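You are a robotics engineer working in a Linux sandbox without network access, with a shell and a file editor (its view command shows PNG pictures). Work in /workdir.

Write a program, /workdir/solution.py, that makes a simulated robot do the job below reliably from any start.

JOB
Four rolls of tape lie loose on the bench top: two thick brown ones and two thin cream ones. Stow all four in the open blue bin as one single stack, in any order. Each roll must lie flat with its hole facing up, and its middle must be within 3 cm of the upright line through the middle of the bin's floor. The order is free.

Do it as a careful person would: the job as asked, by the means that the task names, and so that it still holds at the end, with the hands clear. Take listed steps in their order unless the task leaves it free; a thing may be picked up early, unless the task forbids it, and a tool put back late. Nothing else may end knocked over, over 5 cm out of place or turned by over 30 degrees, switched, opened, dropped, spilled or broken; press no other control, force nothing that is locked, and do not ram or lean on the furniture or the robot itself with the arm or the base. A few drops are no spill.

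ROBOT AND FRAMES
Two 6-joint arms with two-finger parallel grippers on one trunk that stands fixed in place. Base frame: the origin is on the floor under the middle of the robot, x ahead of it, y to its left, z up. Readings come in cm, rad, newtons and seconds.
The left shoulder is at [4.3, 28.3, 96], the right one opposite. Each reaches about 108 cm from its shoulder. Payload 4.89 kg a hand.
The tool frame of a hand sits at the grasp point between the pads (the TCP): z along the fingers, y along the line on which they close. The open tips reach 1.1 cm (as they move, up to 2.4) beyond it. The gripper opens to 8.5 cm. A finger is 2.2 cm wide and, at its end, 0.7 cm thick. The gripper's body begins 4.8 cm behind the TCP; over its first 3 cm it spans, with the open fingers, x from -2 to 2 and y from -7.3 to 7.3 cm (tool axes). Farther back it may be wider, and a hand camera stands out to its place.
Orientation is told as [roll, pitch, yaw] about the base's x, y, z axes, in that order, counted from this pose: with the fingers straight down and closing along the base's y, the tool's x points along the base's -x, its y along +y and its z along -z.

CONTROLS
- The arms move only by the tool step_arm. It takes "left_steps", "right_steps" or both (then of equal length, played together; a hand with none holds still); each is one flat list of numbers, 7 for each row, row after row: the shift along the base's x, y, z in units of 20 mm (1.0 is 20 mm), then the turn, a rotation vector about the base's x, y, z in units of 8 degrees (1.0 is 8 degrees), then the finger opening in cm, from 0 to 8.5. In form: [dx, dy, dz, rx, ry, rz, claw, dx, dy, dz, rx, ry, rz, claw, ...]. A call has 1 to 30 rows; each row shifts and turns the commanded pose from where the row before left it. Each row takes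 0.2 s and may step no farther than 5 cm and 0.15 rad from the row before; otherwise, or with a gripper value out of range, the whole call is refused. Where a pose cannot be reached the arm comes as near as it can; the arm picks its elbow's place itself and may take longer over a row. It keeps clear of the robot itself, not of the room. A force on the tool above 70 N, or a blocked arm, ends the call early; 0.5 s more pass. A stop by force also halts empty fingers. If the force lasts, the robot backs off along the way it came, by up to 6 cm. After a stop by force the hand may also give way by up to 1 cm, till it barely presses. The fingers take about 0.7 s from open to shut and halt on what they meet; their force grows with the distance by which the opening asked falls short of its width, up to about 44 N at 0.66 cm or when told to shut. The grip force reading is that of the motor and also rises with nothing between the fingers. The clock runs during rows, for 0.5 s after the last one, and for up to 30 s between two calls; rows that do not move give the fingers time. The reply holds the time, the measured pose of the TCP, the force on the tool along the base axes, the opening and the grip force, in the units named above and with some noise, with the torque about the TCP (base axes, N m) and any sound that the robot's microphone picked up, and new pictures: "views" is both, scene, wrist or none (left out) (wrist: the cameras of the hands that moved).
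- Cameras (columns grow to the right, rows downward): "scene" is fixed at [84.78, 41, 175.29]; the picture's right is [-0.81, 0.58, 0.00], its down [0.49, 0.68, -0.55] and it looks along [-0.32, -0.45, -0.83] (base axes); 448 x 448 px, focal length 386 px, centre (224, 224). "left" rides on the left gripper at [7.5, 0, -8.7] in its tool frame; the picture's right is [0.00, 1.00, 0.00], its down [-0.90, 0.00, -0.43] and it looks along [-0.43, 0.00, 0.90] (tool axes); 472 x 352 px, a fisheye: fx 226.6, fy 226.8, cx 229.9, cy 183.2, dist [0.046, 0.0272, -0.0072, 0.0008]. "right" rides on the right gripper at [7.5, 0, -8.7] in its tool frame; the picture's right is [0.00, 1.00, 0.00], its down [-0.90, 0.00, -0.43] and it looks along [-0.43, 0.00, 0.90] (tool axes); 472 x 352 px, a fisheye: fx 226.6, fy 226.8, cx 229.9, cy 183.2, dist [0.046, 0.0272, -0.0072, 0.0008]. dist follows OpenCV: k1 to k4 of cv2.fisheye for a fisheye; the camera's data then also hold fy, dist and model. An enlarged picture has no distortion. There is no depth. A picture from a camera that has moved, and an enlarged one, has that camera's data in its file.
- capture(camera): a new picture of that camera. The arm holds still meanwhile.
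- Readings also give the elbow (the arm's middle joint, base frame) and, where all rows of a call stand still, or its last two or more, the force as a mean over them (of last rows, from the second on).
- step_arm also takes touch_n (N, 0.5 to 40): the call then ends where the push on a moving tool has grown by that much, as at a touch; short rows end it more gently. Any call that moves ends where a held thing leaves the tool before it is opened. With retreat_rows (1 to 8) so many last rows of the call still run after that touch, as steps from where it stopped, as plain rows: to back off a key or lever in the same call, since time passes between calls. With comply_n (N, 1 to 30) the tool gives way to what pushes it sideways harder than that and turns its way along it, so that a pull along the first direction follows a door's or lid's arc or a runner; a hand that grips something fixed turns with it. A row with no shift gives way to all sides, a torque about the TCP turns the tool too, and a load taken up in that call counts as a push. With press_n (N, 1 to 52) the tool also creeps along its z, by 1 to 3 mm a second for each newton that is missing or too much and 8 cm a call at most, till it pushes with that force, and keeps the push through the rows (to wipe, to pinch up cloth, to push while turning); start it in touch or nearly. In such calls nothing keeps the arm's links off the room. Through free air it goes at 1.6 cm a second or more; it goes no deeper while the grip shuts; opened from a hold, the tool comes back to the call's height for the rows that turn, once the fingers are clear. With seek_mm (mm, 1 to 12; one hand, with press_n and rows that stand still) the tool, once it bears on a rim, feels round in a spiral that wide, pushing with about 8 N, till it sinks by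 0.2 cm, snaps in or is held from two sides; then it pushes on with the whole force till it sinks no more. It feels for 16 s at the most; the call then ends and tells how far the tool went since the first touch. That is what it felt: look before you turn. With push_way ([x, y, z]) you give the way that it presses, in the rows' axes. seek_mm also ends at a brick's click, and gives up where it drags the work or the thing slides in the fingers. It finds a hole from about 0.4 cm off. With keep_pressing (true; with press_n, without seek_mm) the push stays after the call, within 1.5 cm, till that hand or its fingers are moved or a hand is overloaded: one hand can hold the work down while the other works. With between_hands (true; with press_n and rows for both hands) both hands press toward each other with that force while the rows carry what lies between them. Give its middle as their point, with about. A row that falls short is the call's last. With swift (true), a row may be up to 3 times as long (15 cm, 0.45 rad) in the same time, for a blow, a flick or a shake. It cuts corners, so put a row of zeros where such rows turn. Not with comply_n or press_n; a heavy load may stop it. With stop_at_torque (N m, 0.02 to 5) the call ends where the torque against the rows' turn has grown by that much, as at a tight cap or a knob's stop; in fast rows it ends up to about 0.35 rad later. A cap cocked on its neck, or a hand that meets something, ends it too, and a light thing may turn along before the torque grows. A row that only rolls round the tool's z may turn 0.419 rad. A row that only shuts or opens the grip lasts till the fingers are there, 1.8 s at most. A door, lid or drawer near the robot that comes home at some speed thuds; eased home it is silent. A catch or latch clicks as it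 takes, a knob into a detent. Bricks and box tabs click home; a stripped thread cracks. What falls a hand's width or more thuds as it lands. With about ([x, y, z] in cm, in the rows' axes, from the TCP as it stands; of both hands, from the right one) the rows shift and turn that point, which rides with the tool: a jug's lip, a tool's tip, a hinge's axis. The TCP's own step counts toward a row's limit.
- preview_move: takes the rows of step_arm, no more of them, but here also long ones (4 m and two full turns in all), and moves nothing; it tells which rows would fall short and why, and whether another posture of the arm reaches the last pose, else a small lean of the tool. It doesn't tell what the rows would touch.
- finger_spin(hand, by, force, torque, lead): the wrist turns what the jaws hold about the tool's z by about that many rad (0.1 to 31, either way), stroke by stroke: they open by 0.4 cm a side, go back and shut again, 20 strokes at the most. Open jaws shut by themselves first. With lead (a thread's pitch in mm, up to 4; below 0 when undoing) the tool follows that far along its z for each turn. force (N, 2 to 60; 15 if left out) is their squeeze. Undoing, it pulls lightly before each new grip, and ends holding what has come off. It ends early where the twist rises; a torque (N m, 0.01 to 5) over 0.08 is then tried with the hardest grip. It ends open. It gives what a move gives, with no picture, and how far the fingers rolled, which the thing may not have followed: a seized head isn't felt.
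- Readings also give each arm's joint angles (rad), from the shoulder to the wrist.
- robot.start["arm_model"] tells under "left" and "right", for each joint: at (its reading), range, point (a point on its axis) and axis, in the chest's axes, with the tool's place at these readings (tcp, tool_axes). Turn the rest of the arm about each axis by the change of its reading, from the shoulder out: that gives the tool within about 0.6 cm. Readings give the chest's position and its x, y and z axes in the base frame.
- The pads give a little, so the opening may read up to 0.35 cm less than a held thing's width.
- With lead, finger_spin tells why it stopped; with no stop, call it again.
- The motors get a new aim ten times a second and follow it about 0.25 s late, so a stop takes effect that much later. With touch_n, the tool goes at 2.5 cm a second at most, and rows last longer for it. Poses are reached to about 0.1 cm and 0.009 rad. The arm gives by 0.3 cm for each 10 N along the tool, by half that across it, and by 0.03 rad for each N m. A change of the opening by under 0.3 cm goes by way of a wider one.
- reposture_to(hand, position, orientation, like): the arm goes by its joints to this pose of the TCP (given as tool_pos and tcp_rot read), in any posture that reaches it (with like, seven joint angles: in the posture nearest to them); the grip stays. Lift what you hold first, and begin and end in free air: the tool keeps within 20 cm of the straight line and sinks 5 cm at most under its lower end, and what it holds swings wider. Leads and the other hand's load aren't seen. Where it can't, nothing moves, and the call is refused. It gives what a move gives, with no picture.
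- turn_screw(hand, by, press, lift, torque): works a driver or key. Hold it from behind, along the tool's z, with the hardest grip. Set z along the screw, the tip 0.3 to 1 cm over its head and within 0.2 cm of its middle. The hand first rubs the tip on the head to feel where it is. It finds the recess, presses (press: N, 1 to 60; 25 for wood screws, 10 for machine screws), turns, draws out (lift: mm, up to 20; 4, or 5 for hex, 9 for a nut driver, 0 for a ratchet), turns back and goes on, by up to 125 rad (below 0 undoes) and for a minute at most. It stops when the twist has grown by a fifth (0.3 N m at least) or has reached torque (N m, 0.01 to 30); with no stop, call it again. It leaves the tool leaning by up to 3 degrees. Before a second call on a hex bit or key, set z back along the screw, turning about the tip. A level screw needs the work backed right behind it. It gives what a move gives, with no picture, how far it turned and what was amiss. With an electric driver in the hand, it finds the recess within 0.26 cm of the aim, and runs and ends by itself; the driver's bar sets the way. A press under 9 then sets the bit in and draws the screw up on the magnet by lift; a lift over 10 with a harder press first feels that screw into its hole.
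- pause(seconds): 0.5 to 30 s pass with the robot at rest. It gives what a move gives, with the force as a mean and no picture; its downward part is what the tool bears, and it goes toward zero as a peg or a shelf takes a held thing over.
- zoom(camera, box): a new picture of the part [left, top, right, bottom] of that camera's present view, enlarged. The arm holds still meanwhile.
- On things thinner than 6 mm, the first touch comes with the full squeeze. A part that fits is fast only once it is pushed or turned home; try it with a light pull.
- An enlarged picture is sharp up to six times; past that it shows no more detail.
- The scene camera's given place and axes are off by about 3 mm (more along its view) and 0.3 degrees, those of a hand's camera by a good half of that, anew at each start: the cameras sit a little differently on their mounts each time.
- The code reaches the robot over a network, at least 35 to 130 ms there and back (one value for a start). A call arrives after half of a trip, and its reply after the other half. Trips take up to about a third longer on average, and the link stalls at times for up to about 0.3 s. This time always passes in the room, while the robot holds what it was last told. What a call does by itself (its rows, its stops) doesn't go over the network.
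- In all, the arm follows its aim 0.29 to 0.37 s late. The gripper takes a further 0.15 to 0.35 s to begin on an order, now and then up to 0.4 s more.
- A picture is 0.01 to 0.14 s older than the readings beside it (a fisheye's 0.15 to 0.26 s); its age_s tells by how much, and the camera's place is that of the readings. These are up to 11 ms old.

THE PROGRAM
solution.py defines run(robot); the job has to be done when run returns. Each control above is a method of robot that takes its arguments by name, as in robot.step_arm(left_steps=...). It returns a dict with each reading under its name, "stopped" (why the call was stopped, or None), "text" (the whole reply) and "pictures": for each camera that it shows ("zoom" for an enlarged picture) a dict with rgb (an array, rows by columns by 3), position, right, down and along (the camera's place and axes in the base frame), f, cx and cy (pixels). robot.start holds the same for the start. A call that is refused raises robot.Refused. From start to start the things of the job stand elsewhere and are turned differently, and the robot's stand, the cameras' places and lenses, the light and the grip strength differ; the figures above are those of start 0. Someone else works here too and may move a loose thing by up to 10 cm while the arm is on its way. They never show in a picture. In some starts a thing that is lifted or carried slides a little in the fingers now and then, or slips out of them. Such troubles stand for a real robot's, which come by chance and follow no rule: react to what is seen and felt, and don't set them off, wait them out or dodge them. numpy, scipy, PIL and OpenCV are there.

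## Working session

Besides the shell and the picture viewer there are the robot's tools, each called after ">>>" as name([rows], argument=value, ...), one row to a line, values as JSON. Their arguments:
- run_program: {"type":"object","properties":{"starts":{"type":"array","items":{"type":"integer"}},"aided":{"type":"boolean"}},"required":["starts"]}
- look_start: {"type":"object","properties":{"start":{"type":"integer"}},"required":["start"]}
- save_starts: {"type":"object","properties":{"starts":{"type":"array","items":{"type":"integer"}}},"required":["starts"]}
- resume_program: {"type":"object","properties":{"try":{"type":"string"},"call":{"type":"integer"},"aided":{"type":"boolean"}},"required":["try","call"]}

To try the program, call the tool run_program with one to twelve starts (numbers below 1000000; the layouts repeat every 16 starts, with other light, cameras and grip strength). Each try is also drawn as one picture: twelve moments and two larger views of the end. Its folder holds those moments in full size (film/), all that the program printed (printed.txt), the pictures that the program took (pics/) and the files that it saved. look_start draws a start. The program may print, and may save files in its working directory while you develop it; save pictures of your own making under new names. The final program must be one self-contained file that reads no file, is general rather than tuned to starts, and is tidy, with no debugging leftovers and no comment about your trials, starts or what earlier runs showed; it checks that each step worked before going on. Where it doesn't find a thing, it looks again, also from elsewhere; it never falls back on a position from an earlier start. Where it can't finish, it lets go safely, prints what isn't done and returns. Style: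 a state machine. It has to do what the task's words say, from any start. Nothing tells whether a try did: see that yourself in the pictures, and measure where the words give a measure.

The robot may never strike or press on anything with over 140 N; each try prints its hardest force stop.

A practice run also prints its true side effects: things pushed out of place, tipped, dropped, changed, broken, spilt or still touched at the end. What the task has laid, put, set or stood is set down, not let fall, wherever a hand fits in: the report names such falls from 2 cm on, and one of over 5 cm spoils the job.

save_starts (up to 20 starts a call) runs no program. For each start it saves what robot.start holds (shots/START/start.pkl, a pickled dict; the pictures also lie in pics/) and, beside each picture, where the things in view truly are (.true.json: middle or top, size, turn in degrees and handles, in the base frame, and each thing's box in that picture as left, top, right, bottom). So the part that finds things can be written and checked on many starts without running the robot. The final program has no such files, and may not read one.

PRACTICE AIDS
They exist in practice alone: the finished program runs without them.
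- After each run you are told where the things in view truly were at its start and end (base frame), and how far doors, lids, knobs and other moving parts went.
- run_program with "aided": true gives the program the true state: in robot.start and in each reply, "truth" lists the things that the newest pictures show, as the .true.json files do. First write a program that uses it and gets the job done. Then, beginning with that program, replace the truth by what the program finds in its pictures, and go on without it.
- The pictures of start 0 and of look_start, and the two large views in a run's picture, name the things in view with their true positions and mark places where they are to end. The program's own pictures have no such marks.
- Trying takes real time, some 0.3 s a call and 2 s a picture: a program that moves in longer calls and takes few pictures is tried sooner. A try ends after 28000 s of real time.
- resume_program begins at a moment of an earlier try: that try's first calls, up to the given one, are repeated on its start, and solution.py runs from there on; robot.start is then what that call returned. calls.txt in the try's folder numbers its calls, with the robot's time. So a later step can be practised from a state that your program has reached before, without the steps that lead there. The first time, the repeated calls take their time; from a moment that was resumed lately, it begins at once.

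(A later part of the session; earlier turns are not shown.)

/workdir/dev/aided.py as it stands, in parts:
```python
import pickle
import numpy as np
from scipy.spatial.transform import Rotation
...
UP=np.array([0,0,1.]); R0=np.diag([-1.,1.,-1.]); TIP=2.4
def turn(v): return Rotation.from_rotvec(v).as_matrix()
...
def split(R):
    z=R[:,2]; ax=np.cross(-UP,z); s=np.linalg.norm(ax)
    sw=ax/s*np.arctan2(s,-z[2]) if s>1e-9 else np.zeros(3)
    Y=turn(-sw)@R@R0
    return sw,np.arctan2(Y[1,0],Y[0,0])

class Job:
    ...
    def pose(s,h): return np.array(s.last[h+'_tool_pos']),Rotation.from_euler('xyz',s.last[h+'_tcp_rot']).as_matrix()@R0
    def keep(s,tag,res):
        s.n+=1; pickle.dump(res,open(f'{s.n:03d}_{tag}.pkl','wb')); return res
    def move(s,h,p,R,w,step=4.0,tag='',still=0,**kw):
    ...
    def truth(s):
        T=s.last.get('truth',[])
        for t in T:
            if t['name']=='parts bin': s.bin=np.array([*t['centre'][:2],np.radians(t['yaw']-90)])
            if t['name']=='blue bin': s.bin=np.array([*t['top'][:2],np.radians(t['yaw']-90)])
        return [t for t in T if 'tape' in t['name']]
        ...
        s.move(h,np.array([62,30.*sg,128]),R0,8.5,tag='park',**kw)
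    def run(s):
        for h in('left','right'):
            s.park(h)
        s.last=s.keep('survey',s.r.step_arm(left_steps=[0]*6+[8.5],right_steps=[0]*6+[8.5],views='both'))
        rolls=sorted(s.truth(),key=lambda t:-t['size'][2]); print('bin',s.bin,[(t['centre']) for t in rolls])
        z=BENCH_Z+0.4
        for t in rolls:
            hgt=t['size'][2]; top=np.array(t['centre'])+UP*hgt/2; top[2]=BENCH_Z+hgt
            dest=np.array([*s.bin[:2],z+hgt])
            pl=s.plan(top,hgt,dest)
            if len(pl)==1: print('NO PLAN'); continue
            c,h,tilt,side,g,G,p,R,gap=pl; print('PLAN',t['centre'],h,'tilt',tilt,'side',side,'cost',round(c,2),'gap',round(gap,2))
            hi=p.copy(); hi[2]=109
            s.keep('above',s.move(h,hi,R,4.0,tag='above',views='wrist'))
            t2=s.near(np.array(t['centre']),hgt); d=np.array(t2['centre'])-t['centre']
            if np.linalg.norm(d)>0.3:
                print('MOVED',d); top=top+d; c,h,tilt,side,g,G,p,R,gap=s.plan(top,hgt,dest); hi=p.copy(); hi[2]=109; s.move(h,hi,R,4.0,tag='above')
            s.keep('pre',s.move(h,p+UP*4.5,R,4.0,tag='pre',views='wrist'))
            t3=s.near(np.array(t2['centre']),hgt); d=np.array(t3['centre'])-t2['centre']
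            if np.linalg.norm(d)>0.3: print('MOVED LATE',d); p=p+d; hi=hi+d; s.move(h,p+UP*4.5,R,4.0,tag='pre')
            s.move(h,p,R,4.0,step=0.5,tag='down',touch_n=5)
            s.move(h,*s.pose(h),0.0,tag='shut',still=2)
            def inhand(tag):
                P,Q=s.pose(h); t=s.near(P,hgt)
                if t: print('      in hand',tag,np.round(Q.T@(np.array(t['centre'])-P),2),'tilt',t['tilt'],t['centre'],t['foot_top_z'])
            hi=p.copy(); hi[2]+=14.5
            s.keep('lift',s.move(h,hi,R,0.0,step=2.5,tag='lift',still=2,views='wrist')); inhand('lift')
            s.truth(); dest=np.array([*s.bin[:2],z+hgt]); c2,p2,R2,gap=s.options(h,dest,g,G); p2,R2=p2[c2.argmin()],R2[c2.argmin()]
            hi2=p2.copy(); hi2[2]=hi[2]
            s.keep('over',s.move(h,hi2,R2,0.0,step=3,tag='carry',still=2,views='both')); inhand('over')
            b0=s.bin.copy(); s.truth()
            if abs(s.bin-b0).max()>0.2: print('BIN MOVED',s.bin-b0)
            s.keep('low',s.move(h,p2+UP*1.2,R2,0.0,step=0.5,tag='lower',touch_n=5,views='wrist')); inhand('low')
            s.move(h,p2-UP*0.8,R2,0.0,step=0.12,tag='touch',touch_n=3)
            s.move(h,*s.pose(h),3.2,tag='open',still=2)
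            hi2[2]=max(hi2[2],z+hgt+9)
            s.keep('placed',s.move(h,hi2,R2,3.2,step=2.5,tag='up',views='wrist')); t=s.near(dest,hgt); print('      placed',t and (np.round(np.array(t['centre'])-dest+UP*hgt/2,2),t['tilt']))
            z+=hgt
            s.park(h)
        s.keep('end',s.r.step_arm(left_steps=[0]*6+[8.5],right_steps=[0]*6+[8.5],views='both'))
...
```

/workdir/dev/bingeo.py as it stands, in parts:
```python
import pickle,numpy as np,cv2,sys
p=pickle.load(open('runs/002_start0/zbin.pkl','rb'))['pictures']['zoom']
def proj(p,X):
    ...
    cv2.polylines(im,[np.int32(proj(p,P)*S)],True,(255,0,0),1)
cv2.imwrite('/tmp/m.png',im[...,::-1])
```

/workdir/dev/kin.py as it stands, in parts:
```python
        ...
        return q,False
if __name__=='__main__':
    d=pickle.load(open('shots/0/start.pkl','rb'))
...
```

View /workdir/runs/003_start0/film.png

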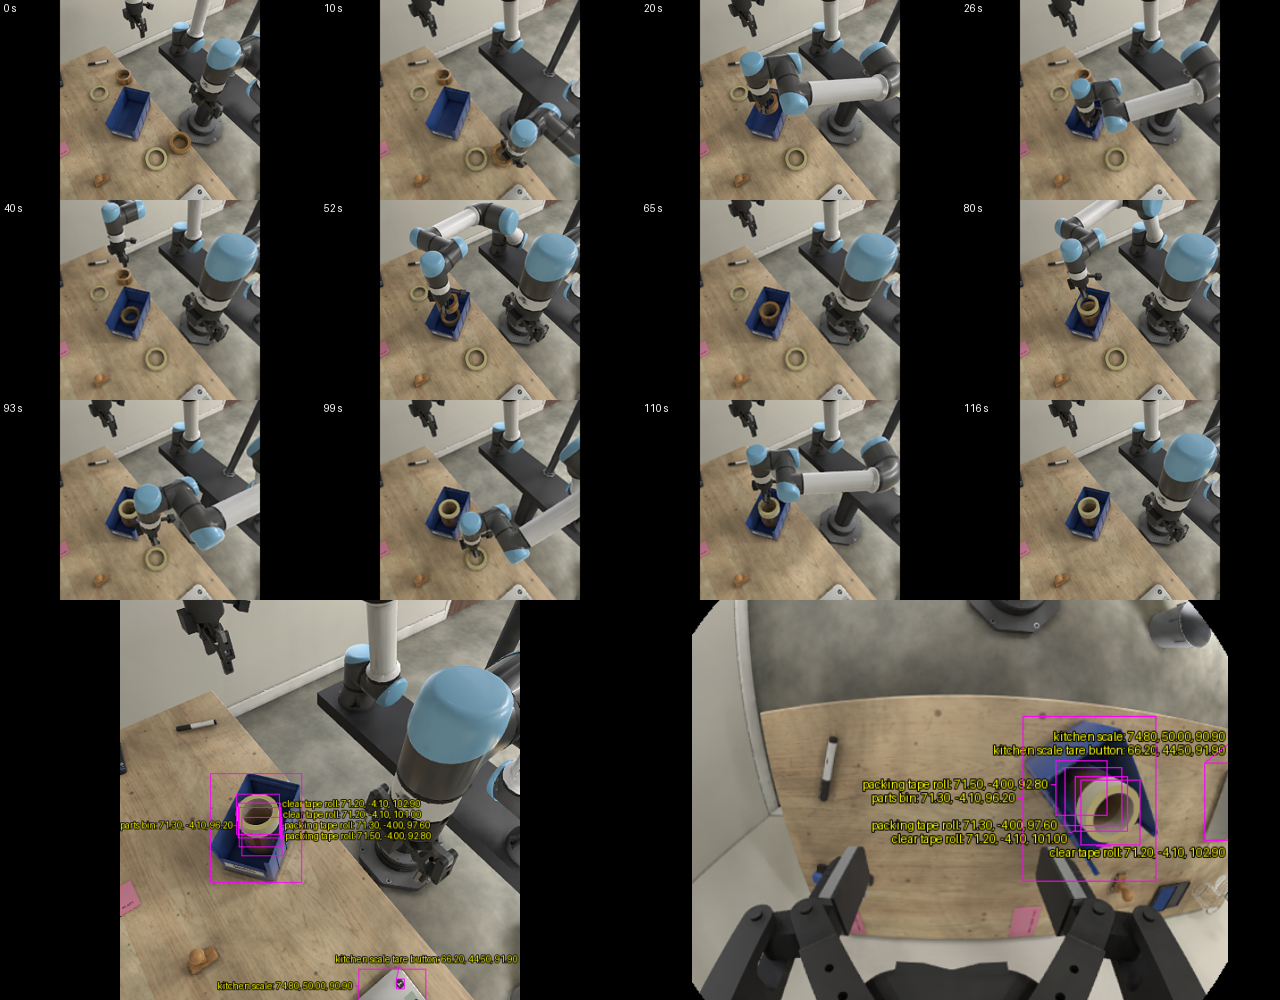

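```bash
cd /workdir; cat > dev/mont.py <<'EOF'
import sys,pickle,glob,cv2,numpy as np
def mont(ims,cols,path='/tmp/m.png',sc=1):
    h=max(i.shape[0] for i in ims); w=max(i.shape[1] for i in ims); rows=-(-len(ims)//cols)
    M=np.zeros((rows*h,cols*w,3),np.uint8)
    for k,i in enumerate(ims): M[k//cols*h:k//cols*h+i.shape[0],k%cols*w:k%cols*w+i.shape[1]]=i
    if sc!=1: M=cv2.resize(M,None,fx=sc,fy=sc,interpolation=cv2.INTER_AREA)
    cv2.imwrite(path,M[...,::-1])
if __name__=='__main__':
    ims=[]
    for f in sys.argv[2:]:
        if f.endswith('.png'): L=[(f[-14:-4],cv2.imread(f)[...,::-1].copy())]
        else: L=[(f.split('/')[-1][:-4]+c[0],p['rgb'].copy()) for c,p in pickle.load(open(f,'rb'))['pictures'].items() if c!='scene']
        for n,i in L: cv2.putText(i,n,(60,14),0,0.5,(255,0,0),1); ims.append(i)
    mont(ims,int(sys.argv[1]))
EOF
cd runs/003_start0; python3 ../../dev/mont.py 4 00[1-7]*.pkl 01[4-9]*.pkl; cd ../..
python3 - <<'EOF'
s=open('dev/aided.py').read()
s=s.replace("import pickle\n","import pickle,builtins\nLOG=open('log.txt','a')\ndef print(*a): builtins.print(*a,file=LOG,flush=True)\n")
open('dev/aided.py','w').write(s); open('solution.py','w').write(s)
EOF
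```

```text
(no output)
```

View /tmp/m.png

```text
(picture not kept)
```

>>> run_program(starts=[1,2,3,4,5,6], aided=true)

```text
start 1: the program ran to its end; ended at 118 s after 48 calls; force stops 0; side effects: none; picture: runs/004_start1/film.png
truly, at the start (base frame, cm): packing tape roll middle [66.6, 37.5, 92.4], turned 19.0 degrees; blue bin top [76.3, -5.2, 90.4], turned -72.0 degrees; packing tape roll middle [60.6, -29.0, 92.4], turned 11.0 degrees; clear tape roll middle [98.0, -36.0, 91.0], turned -64.0 degrees; clear tape roll middle [90.9, 30.0, 91.0], turned -38.0 degrees; parts bin middle [76.3, -5.2, 96.2], turned -72.0 degrees; marker pen middle [67.8, -50.0, 90.9], turned -20.0 degrees; right dispatch bench drawer middle [74.6, -22.9, 77.8], slid to 0.0 (shut 0.0, open 41.5)
truly, at the end (base frame, cm): packing tape roll middle [76.1, -5.2, 92.8], turned -56.0 degrees; packing tape roll middle [76.2, -5.2, 97.6], turned 100.0 degrees; clear tape roll middle [76.2, -5.3, 101.0], turned 9.0 degrees; clear tape roll middle [76.1, -5.1, 102.9], turned -52.0 degrees; kitchen scale tare button middle [66.2, 49.5, 91.9], slid to -0.0 (shut 0.0, open 0.2); marker pen middle [67.8, -50.0, 90.9], turned -20.0 degrees; parts bin middle [76.3, -5.2, 96.2], turned -73.0 degrees
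truly, parts that move: right dispatch bench drawer slides from 0 (shut) to 415 (open) mm: 0 at the start, 0 to 0 on the way, 0 at the end; kitchen scale tare button slides from 0 (shut) to 2 (open) mm: -0 at the start, -0 to -0 on the way, -0 at the end; stapler arm turns from 0 (shut) to 9 (open) degrees: -0 at the start, -0 to -0 on the way, -0 at the end

start 2: the program ran to its end; ended at 116 s after 49 calls; force stops 0; side effects: none; picture: runs/004_start2/film.png
truly, at the start (base frame, cm): packing tape roll middle [66.5, 33.1, 92.4], turned 174.0 degrees; blue bin top [70.1, -4.9, 90.4], turned 162.0 degrees; packing tape roll middle [75.5, -35.3, 92.4], turned -84.0 degrees; clear tape roll middle [102.9, -27.8, 91.0], turned -144.0 degrees; clear tape roll middle [66.5, 16.2, 91.0], turned 15.0 degrees; parts bin middle [70.1, -4.9, 96.2], turned 162.0 degrees; marker pen middle [67.8, -50.0, 90.9], turned -20.0 degrees; kitchen scale tare button middle [66.2, 49.5, 91.9], slid to -0.0 (shut 0.0, open 0.2); right dispatch bench drawer middle [74.6, -22.9, 77.8], slid to 0.0 (shut 0.0, open 41.5)
truly, at the end (base frame, cm): packing tape roll middle [70.2, -4.8, 92.8], turned 136.0 degrees; packing tape roll middle [70.1, -4.7, 97.6], turned -82.0 degrees; clear tape roll middle [69.8, -5.1, 101.0], turned -128.0 degrees; clear tape roll middle [70.1, -4.7, 102.9], turned -18.0 degrees; kitchen scale tare button middle [66.2, 49.5, 91.9], slid to -0.0 (shut 0.0, open 0.2); parts bin middle [70.1, -4.9, 96.2], turned 162.0 degrees; marker pen middle [67.8, -50.0, 90.9], turned -20.0 degrees
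truly, parts that move: kitchen scale tare button slides from 0 (shut) to 2 (open) mm: -0 at the start, -0 to -0 on the way, -0 at the end; right dispatch bench drawer slides from 0 (shut) to 415 (open) mm: 0 at the start, 0 to 0 on the way, 0 at the end; stapler arm turns from 0 (shut) to 9 (open) degrees: -0 at the start, -0 to -0 on the way, -0 at the end

start 3: the program ran to its end; ended at 10 s after 4 calls; force stops 0; side effects: none; picture: runs/004_start3/film.png
truly, at the start (base frame, cm): packing tape roll middle [74.9, 33.3, 92.4], turned 90.0 degrees; packing tape roll middle [73.4, -11.8, 92.4], turned -115.0 degrees; clear tape roll middle [71.6, -37.1, 91.0], turned 82.0 degrees; clear tape roll middle [83.1, 20.4, 91.0], turned -83.0 degrees
truly, at the end (base frame, cm): packing tape roll middle [74.9, 33.3, 92.4], turned 90.0 degrees; blue bin top [85.0, 5.7, 90.4], turned 90.0 degrees; packing tape roll middle [73.4, -11.8, 92.4], turned -115.0 degrees; clear tape roll middle [71.6, -37.1, 91.0], turned 82.0 degrees; clear tape roll middle [83.1, 20.4, 91.0], turned -83.0 degrees; kitchen scale tare button middle [66.2, 49.5, 91.9], slid to -0.0 (shut 0.0, open 0.2); marker pen middle [67.8, -50.0, 90.9], turned -20.0 degrees
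truly, parts that move: kitchen scale tare button slides from 0 (shut) to 2 (open) mm: -0 at the start, -0 to -0 on the way, -0 at the end

start 4: the program ran to its end; ended at 126 s after 48 calls; force stops 0; side effects: none; picture: runs/004_start4/film.png
truly, at the start (base frame, cm): packing tape roll middle [60.1, 25.1, 92.4], turned -66.0 degrees; blue bin top [66.7, -2.6, 90.4], turned -123.0 degrees; packing tape roll middle [64.9, -26.9, 92.4], turned 119.0 degrees; clear tape roll middle [97.2, -26.7, 91.0], turned -171.0 degrees; clear tape roll middle [79.7, 28.8, 91.0], turned -69.0 degrees; parts bin middle [66.7, -2.6, 96.2], turned -123.0 degrees; kitchen scale tare button middle [66.2, 44.5, 91.9], slid to -0.0 (shut 0.0, open 0.2); right dispatch bench drawer middle [74.6, -27.9, 77.8], slid to 0.0 (shut 0.0, open 41.5); marker pen middle [67.8, -55.0, 90.9], turned -20.0 degrees
truly, at the end (base frame, cm): packing tape roll middle [66.5, -2.5, 92.8], turned 155.0 degrees; packing tape roll middle [66.3, -1.7, 97.6], turned 144.0 degrees; clear tape roll middle [97.2, -26.6, 91.0], turned -171.0 degrees; clear tape roll middle [66.6, -2.3, 101.0], turned -40.0 degrees; kitchen scale tare button middle [66.2, 44.5, 91.9], slid to -0.0 (shut 0.0, open 0.2); parts bin middle [66.7, -2.6, 96.2], turned -123.0 degrees; kitchen scale middle [74.8, 50.0, 90.9], turned -90.0 degrees
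truly, parts that move: kitchen scale tare button slides from 0 (shut) to 2 (open) mm: -0 at the start, -0 to -0 on the way, -0 at the end; right dispatch bench drawer slides from 0 (shut) to 415 (open) mm: 0 at the start, 0 to 0 on the way, 0 at the end; stapler arm turns from 0 (shut) to 9 (open) degrees: -0 at the start, -0 to -0 on the way, -0 at the end

start 5: the program ran to its end; ended at 10 s after 4 calls; force stops 0; side effects: none; picture: runs/004_start5/film.png
truly, at the start (base frame, cm): packing tape roll middle [63.4, 7.0, 92.4], turned -132.0 degrees; packing tape roll middle [72.9, -37.3, 92.4], turned -37.0 degrees; clear tape roll middle [90.0, -25.8, 91.0], turned -34.0 degrees; clear tape roll middle [99.1, 23.8, 91.0], turned -109.0 degrees; marker pen middle [67.8, -55.0, 90.9], turned -20.0 degrees; kitchen scale tare button middle [66.2, 44.5, 91.9], slid to -0.0 (shut 0.0, open 0.2); right dispatch bench drawer middle [74.6, -27.9, 77.8], slid to 0.0 (shut 0.0, open 41.5)
truly, at the end (base frame, cm): packing tape roll middle [63.4, 7.0, 92.4], turned -132.0 degrees; blue bin top [86.0, -3.7, 90.4], turned 132.0 degrees; packing tape roll middle [72.9, -37.3, 92.4], turned -37.0 degrees; clear tape roll middle [90.0, -25.8, 91.0], turned -34.0 degrees; clear tape roll middle [99.1, 23.8, 91.0], turned -109.0 degrees; kitchen scale tare button middle [66.2, 44.5, 91.9], slid to -0.0 (shut 0.0, open 0.2); kitchen scale middle [74.8, 50.0, 90.9], turned -90.0 degrees
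truly, parts that move: kitchen scale tare button slides from 0 (shut) to 2 (open) mm: -0 at the start, -0 to -0 on the way, -0 at the end; right dispatch bench drawer slides from 0 (shut) to 415 (open) mm: 0 at the start, 0 to 0 on the way, 0 at the end

start 6: the program ran to its end; ended at 83 s after 37 calls; force stops 0; side effects: brown tape tipped; spare tape tipped; picture: runs/004_start6/film.png
truly, at the start (base frame, cm): packing tape roll middle [71.4, 31.1, 92.4], turned 33.0 degrees; blue bin top [83.7, -1.6, 90.4], turned 28.0 degrees; packing tape roll middle [78.4, -40.8, 92.4], turned -148.0 degrees; clear tape roll middle [80.5, -22.4, 91.0], turned -175.0 degrees; clear tape roll middle [92.1, 32.0, 91.0], turned -32.0 degrees; kitchen scale tare button middle [66.2, 44.5, 91.9], slid to -0.0 (shut 0.0, open 0.2); kitchen scale middle [74.8, 50.0, 90.9], turned -90.0 degrees; marker pen middle [67.8, -55.0, 90.9], turned -20.0 degrees
truly, at the end (base frame, cm): packing tape roll middle [71.4, 31.1, 92.4], turned 33.0 degrees; blue bin top [83.9, -1.6, 90.4], turned 28.0 degrees; packing tape roll middle [87.5, -5.7, 95.6], turned -56.0 degrees; clear tape roll middle [79.7, 2.8, 91.4], turned -133.0 degrees; clear tape roll middle [92.0, 32.0, 91.0], turned -39.0 degrees; kitchen scale tare button middle [66.2, 44.5, 91.9], slid to -0.0 (shut 0.0, open 0.2); kitchen scale middle [74.8, 50.0, 90.9], turned -90.0 degrees
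truly, parts that move: kitchen scale tare button slides from 0 (shut) to 2 (open) mm: -0 at the start, -0 to -0 on the way, -0 at the end; stapler arm turns from 0 (shut) to 9 (open) degrees: -0 at the start, -0 to -0 on the way, -0 at the end
```

```bash
cd /workdir; for s in 1 2 3 4 5 6; do echo == $s; grep -E "PLAN|MOVED|in hand|placed|^bin|stopped|left the|slip" runs/004_start$s/log.txt | grep -v "^touch.*as much as was asked" | grep -v "tilt [01] " | cut -c1-230; done
```

```text
== 1
bin [76.3        -5.2        -2.82743339] [[66.6, 37.5, 92.4], [60.6, -29.0, 92.4], [98.0, -36.0, 91.0], [90.9, 30.0, 91.0]]
      placed (array([-0.2,  0. , -0. ]), 0)
      placed (array([-0.1,  0. , -0. ]), 0)
PLAN [98.0, -36.0, 91.0] right tilt 20 side 1 cost 1.92 gap 2.05
      placed (array([-0.1 , -0.1 ,  0.05]), 0)
      placed (array([-0.2 ,  0.1 ,  0.05]), 0)
== 2
bin [70.1        -4.9         1.25663706] [[66.5, 33.1, 92.4], [75.5, -35.3, 92.4], [102.9, -27.8, 91.0], [66.5, 16.2, 91.0]]
MOVED LATE [-4.6 -1.2  0. ]
      placed (array([ 0.1,  0.1, -0. ]), 0)
      placed (array([ 0. ,  0.2, -0. ]), 0)
PLAN [102.9, -27.8, 91.0] right tilt 30 side -1 cost 2.42 gap 2.0
      in hand over [0.18 4.44 2.11] tilt 3 [69.8, -5.1, 105.3] [104.0, 106.6]
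      in hand low [0.11 4.33 2.12] tilt 3 [70.0, -5.0, 102.4] [101.0, 103.7]
      placed (array([-0.3 , -0.2 ,  0.05]), 0)
      placed (array([0.  , 0.2 , 0.05]), 0)
== 3
bin [85.   5.7  0. ] [[74.9, 33.3, 92.4], [73.4, -11.8, 92.4], [71.6, -37.1, 91.0], [83.1, 20.4, 91.0]]
NO PLAN
NO PLAN
NO PLAN
NO PLAN
== 4
bin [66.7        -2.6        -3.71755131] [[60.1, 25.1, 92.4], [64.9, -26.9, 92.4], [97.2, -26.7, 91.0], [79.7, 28.8, 91.0]]
PLAN [60.1, 25.1, 92.4] left tilt -10 side -1 cost 1.88 gap 1.3
      in hand over [-0.16  4.35  2.17] tilt 2 [66.5, -2.5, 107.4] [104.9, 110.0]
      placed (array([-0.2,  0.1, -0. ]), 0)
      placed (array([ 0. ,  0.2, -0. ]), 0)
PLAN [97.2, -26.7, 91.0] right tilt 20 side -1 cost 1.67 gap 1.79
lift   r t81.0 err [0.17 0.16 0.07] w 0.0 19.0 F [1.1, 0.2, 0.6] [-0.02, 0.02, 0.01] stopped in row 8 (right hand): the held thing left the tool; the commanded pose is now the measured one ['heard: thud']
      placed (array([13.  , 31.4 , -9.95]), 0)
      placed (array([-0.1 ,  0.3 , -1.85]), 0)
== 5
bin [86.         -3.7         0.73303829] [[63.4, 7.0, 92.4], [72.9, -37.3, 92.4], [90.0, -25.8, 91.0], [99.1, 23.8, 91.0]]
NO PLAN
NO PLAN
NO PLAN
NO PLAN
== 6
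bin [83.7        -1.6        -1.08210414] [[71.4, 31.1, 92.4], [78.4, -40.8, 92.4], [80.5, -22.4, 91.0], [92.1, 32.0, 91.0]]
NO PLAN
PLAN [78.4, -40.8, 92.4] right tilt 10 side -1 cost 2.0 gap 0.9
carry  r t20.2 err [-0.01 -0.03  0.05] w 0.03 26.6 F [0.2, 0.7, -0.5] [0.03, -0.02, -0.01] stopped in row 16 (right hand): the held thing left the tool; the commanded pose is now the measured one 
      in hand over [ 0.43  1.4  13.84] tilt 90 [86.0, -4.2, 95.6] [88.4, 102.8]
lower  r t23.6 err [ 0.02 -0.03  6.86] w 0.03 26.5 F [-0.4, -1.2, 1.8] [-0.02, 0.01, 0.04] stopped in row 14 (right hand): the force on the tool changed by as much as was asked; the commanded pose now lies on the row's line, as fa
      in hand low [-0.7   1.38  7.85] tilt 90 [86.1, -4.2, 95.6] [88.4, 102.8]
      placed (array([ 2. , -1.6,  2.8]), 90)
PLAN [80.5, -22.4, 91.0] right tilt 10 side -1 cost 0.81 gap 1.63
      in hand lift [0.16 4.33 2.67] tilt 5 [80.3, -22.6, 104.7] [103.1, 106.3]
      in hand over [-0.01  4.36  2.47] tilt 3 [84.0, -1.6, 104.9] [103.7, 106.2]
lower  r t46.6 err [0.1  0.05 4.85] w 1.56 33.1 F [0.1, 0.1, -0.2] [0.0, -0.02, 0.01] stopped in row 10 (right hand): the force on the tool changed by as much as was asked; the commanded pose now lies on the row's line, as far alo
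      in hand low [0.   4.44 2.4 ] tilt 2 [84.0, -1.5, 101.8] [100.6, 103.0]
      placed (array([-4.2 ,  4.4 , -4.05]), 171)
PLAN [92.1, 32.0, 91.0] left tilt 10 side 1 cost 1.69 gap 1.12
lift   l t64.9 err [-0.08 -0.11 -0.09] w 0.0 24.5 F [-0.6, 0.0, -0.3] [-0.02, -0.01, 0.06] stopped in row 8 (left hand): the held thing left the tool; the commanded pose is now the measured one 
      in hand over [ 6.48 -0.09 15.07] tilt 180 [79.7, 2.8, 91.4] [90.4, 92.3]
      in hand low [ 5.41 -0.08  9.15] tilt 180 [79.7, 2.8, 91.4] [90.4, 92.3]
      placed (array([-4.2 ,  4.4 , -6.65]), 180)
```

```bash
cd /workdir; cat > dev/data.py <<'EOF'
import pickle,json,glob,numpy as np,cv2
def start_sets(starts):
    for s in starts:
        d=pickle.load(open(f'shots/{s}/start.pkl','rb'))
        T={}
        for c in ['scene','left','right']:
            for t in json.load(open(f'shots/{s}/pics/000_{c}.true.json'))['things']:
                T[(t['name'],tuple(t.get('centre',t.get('top'))))]=t
        d['truth']=list(T.values())
        yield s,d
def proj(p,X):
    d=(np.asarray(X,float)-p['position'])@np.array([p['right'],p['down'],p['along']]).T
    if 'dist' in p:
        r=np.hypot(d[...,0],d[...,1])+1e-9; th=np.arctan2(r,d[...,2]); k=p['dist']; t2=th*th
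        s=th*(1+t2*(k[0]+t2*(k[1]+t2*(k[2]+t2*k[3]))))/r
    else: s=1/d[...,2]
    return np.stack([d[...,0]*s*p['f']+p['cx'],d[...,1]*s*p.get('fy',p['f'])+p['cy']],-1)
EOF
cat > dev/col.py <<'EOF'
import sys; sys.path.insert(0,'dev')
from data import *; from mont import mont
ims=[]
for s,d in start_sets([0,3,5,8,9,13]):
  for cam in ['scene','left']:
    p=d['pictures'][cam]; L=np.log(cv2.GaussianBlur(p['rgb'].astype(np.float32),(0,0),0.7)+4)
    g=np.stack(np.meshgrid(np.arange(58,105,1.5),np.arange(-42,42,1.5),[90]),-1).reshape(-1,3); u=proj(p,g).astype(int)
    ok=(u>=0).all(1)&(u[:,0]<L.shape[1])&(u[:,1]<L.shape[0]); S=L[u[ok,1],u[ok,0]]; S=S[(S[:,0]-S[:,2]>0.12)&(S[:,1]>4)]
    ref=np.median(S,0); D=L-ref
    a=D[...,0]-D[...,1]; b=D[...,1]-D[...,2]
    print(s,cam,np.round(np.exp(ref)))
    im=np.clip(np.stack([128+a*500,128+b*250,128+D[...,1]*0],-1),0,255).astype(np.uint8)
    ims.append(im)
mont(ims,4)
EOF
python3 dev/col.py
```

```text
0 scene [148. 125.  98.]
0 left [138. 120.  92.]
3 scene [144. 116.  84.]
3 left [140. 117.  89.]
5 scene [159. 128.  93.]
5 left [169. 141. 105.]
8 scene [113.  98.  75.]
8 left [128. 108.  79.]
9 scene [142. 120.  89.]
9 left [158. 136. 101.]
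13 scene [128. 109.  85.]
13 left [139. 129. 107.]
```

View /tmp/m.png

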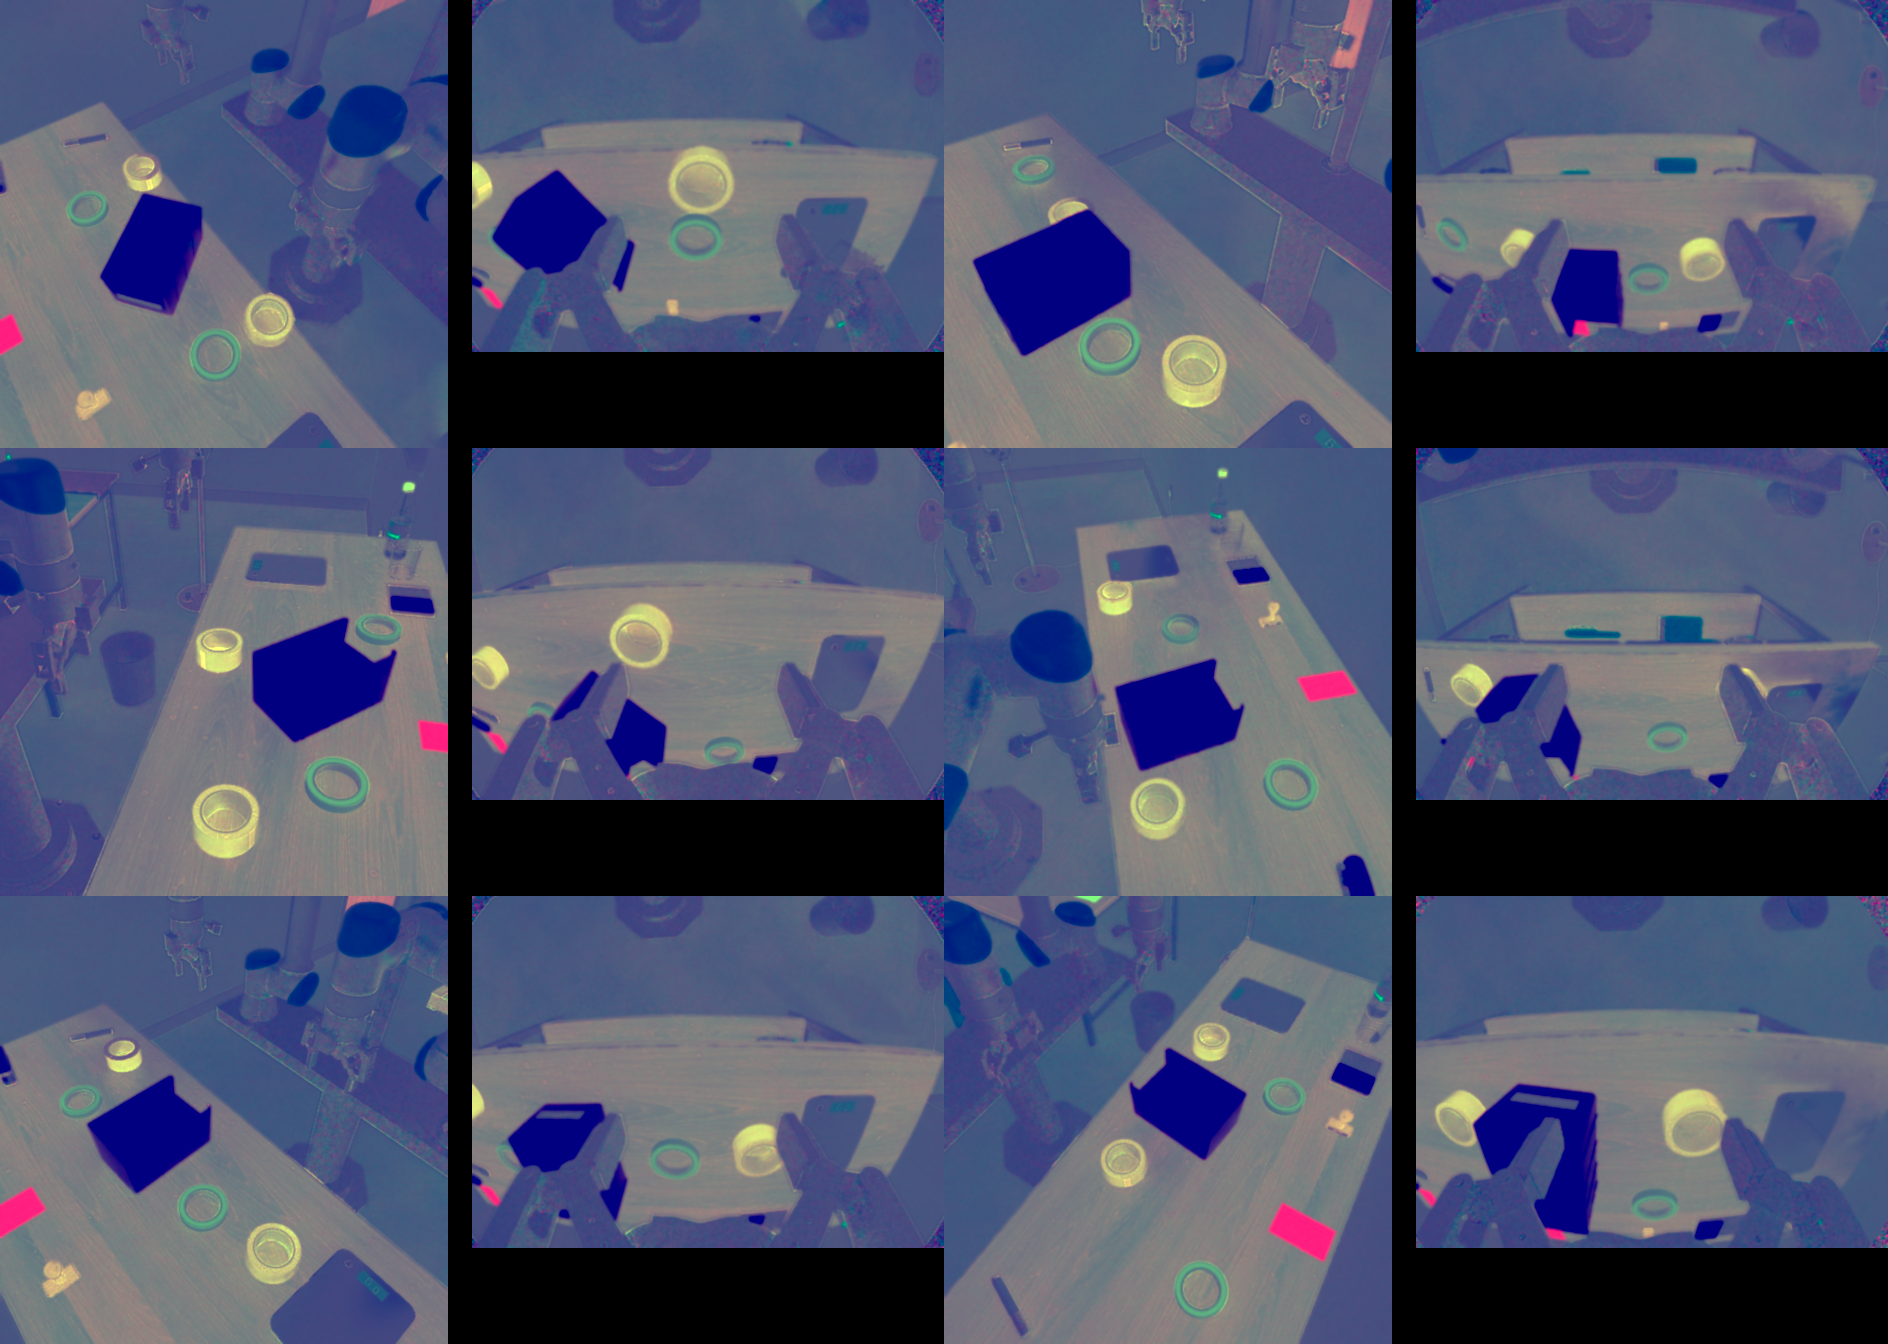

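```bash
cd /workdir; python3 - <<'EOF'
s=open('dev/aided.py').read()
s=s.replace("        for t in rolls:\n","        rng=np.random.default_rng(int(s.r.start['pictures']['scene']['rgb'].sum())); kdrop=rng.choice([0,0,1,1,2,2,3])\n        for k,t in enumerate(rolls):\n")
s=s.replace("            s.keep('over',","""            if k==kdrop:
                d=hi-hi2; d[2]=0; d=d/np.linalg.norm(d)*rng.uniform(0,9)+np.r_[rng.normal(0,1.5,2),0]
                s.move(h,hi2+d,R2,0.0,step=3,tag='carry')
                s.move(h,hi2+d*0.5,R2,3.0,step=1,tag='DROP',still=3)
                print('DROPPED',k,np.round(d,1))
                s.inspect(h); return
            s.keep('over',""")
s=s.replace("    def run(s):","""    def inspect(s,h):
        p,R=s.pose(h); p[2]=120; s.move(h,p,R,8.5)
        for u in(-8,0,8):
            cam=np.array([s.bin[0]+u*np.cos(s.bin[2]),s.bin[1]+u*np.sin(s.bin[2]),127]); R=R0
            s.keep('insp',s.move(h,cam-R@[7.5,0,-8.7]-[4,0,0],R,8.5,views='wrist'))
        R=turn([0,-0.3,0])@R0
        for g in(h,'left' if h=='right' else 'right'): s.move(g,np.array([64,27. if g=='left' else -27.,125]),R,8.5)
        s.last=s.keep('end',s.r.step_arm(left_steps=[0]*6+[8.5],right_steps=[0]*6+[8.5],views='both'))
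        print('END',s.bin,[(t['size'][2],t['centre'],t['tilt']) for t in s.truth()])
    def run(s):""")
s=s.replace("s.keep('above',s.move(h,hi,R,4.0,tag='above',views='wrist'))","s.move(h,hi,R,4.0,tag='above')")
s=s.replace("s.keep('low',s.move(h,p2+UP*1.2,R2,0.0,step=0.5,tag='lower',touch_n=5,views='wrist'))","s.move(h,p2+UP*1.2,R2,0.0,step=0.5,tag='lower',touch_n=5)")
s=s.replace("tag='carry',still=2,views='both'","tag='carry',still=2,views='wrist'")
open('dev/dropset.py','w').write(s); open('solution.py','w').write(s)
EOF
```

```text
(no output)
```

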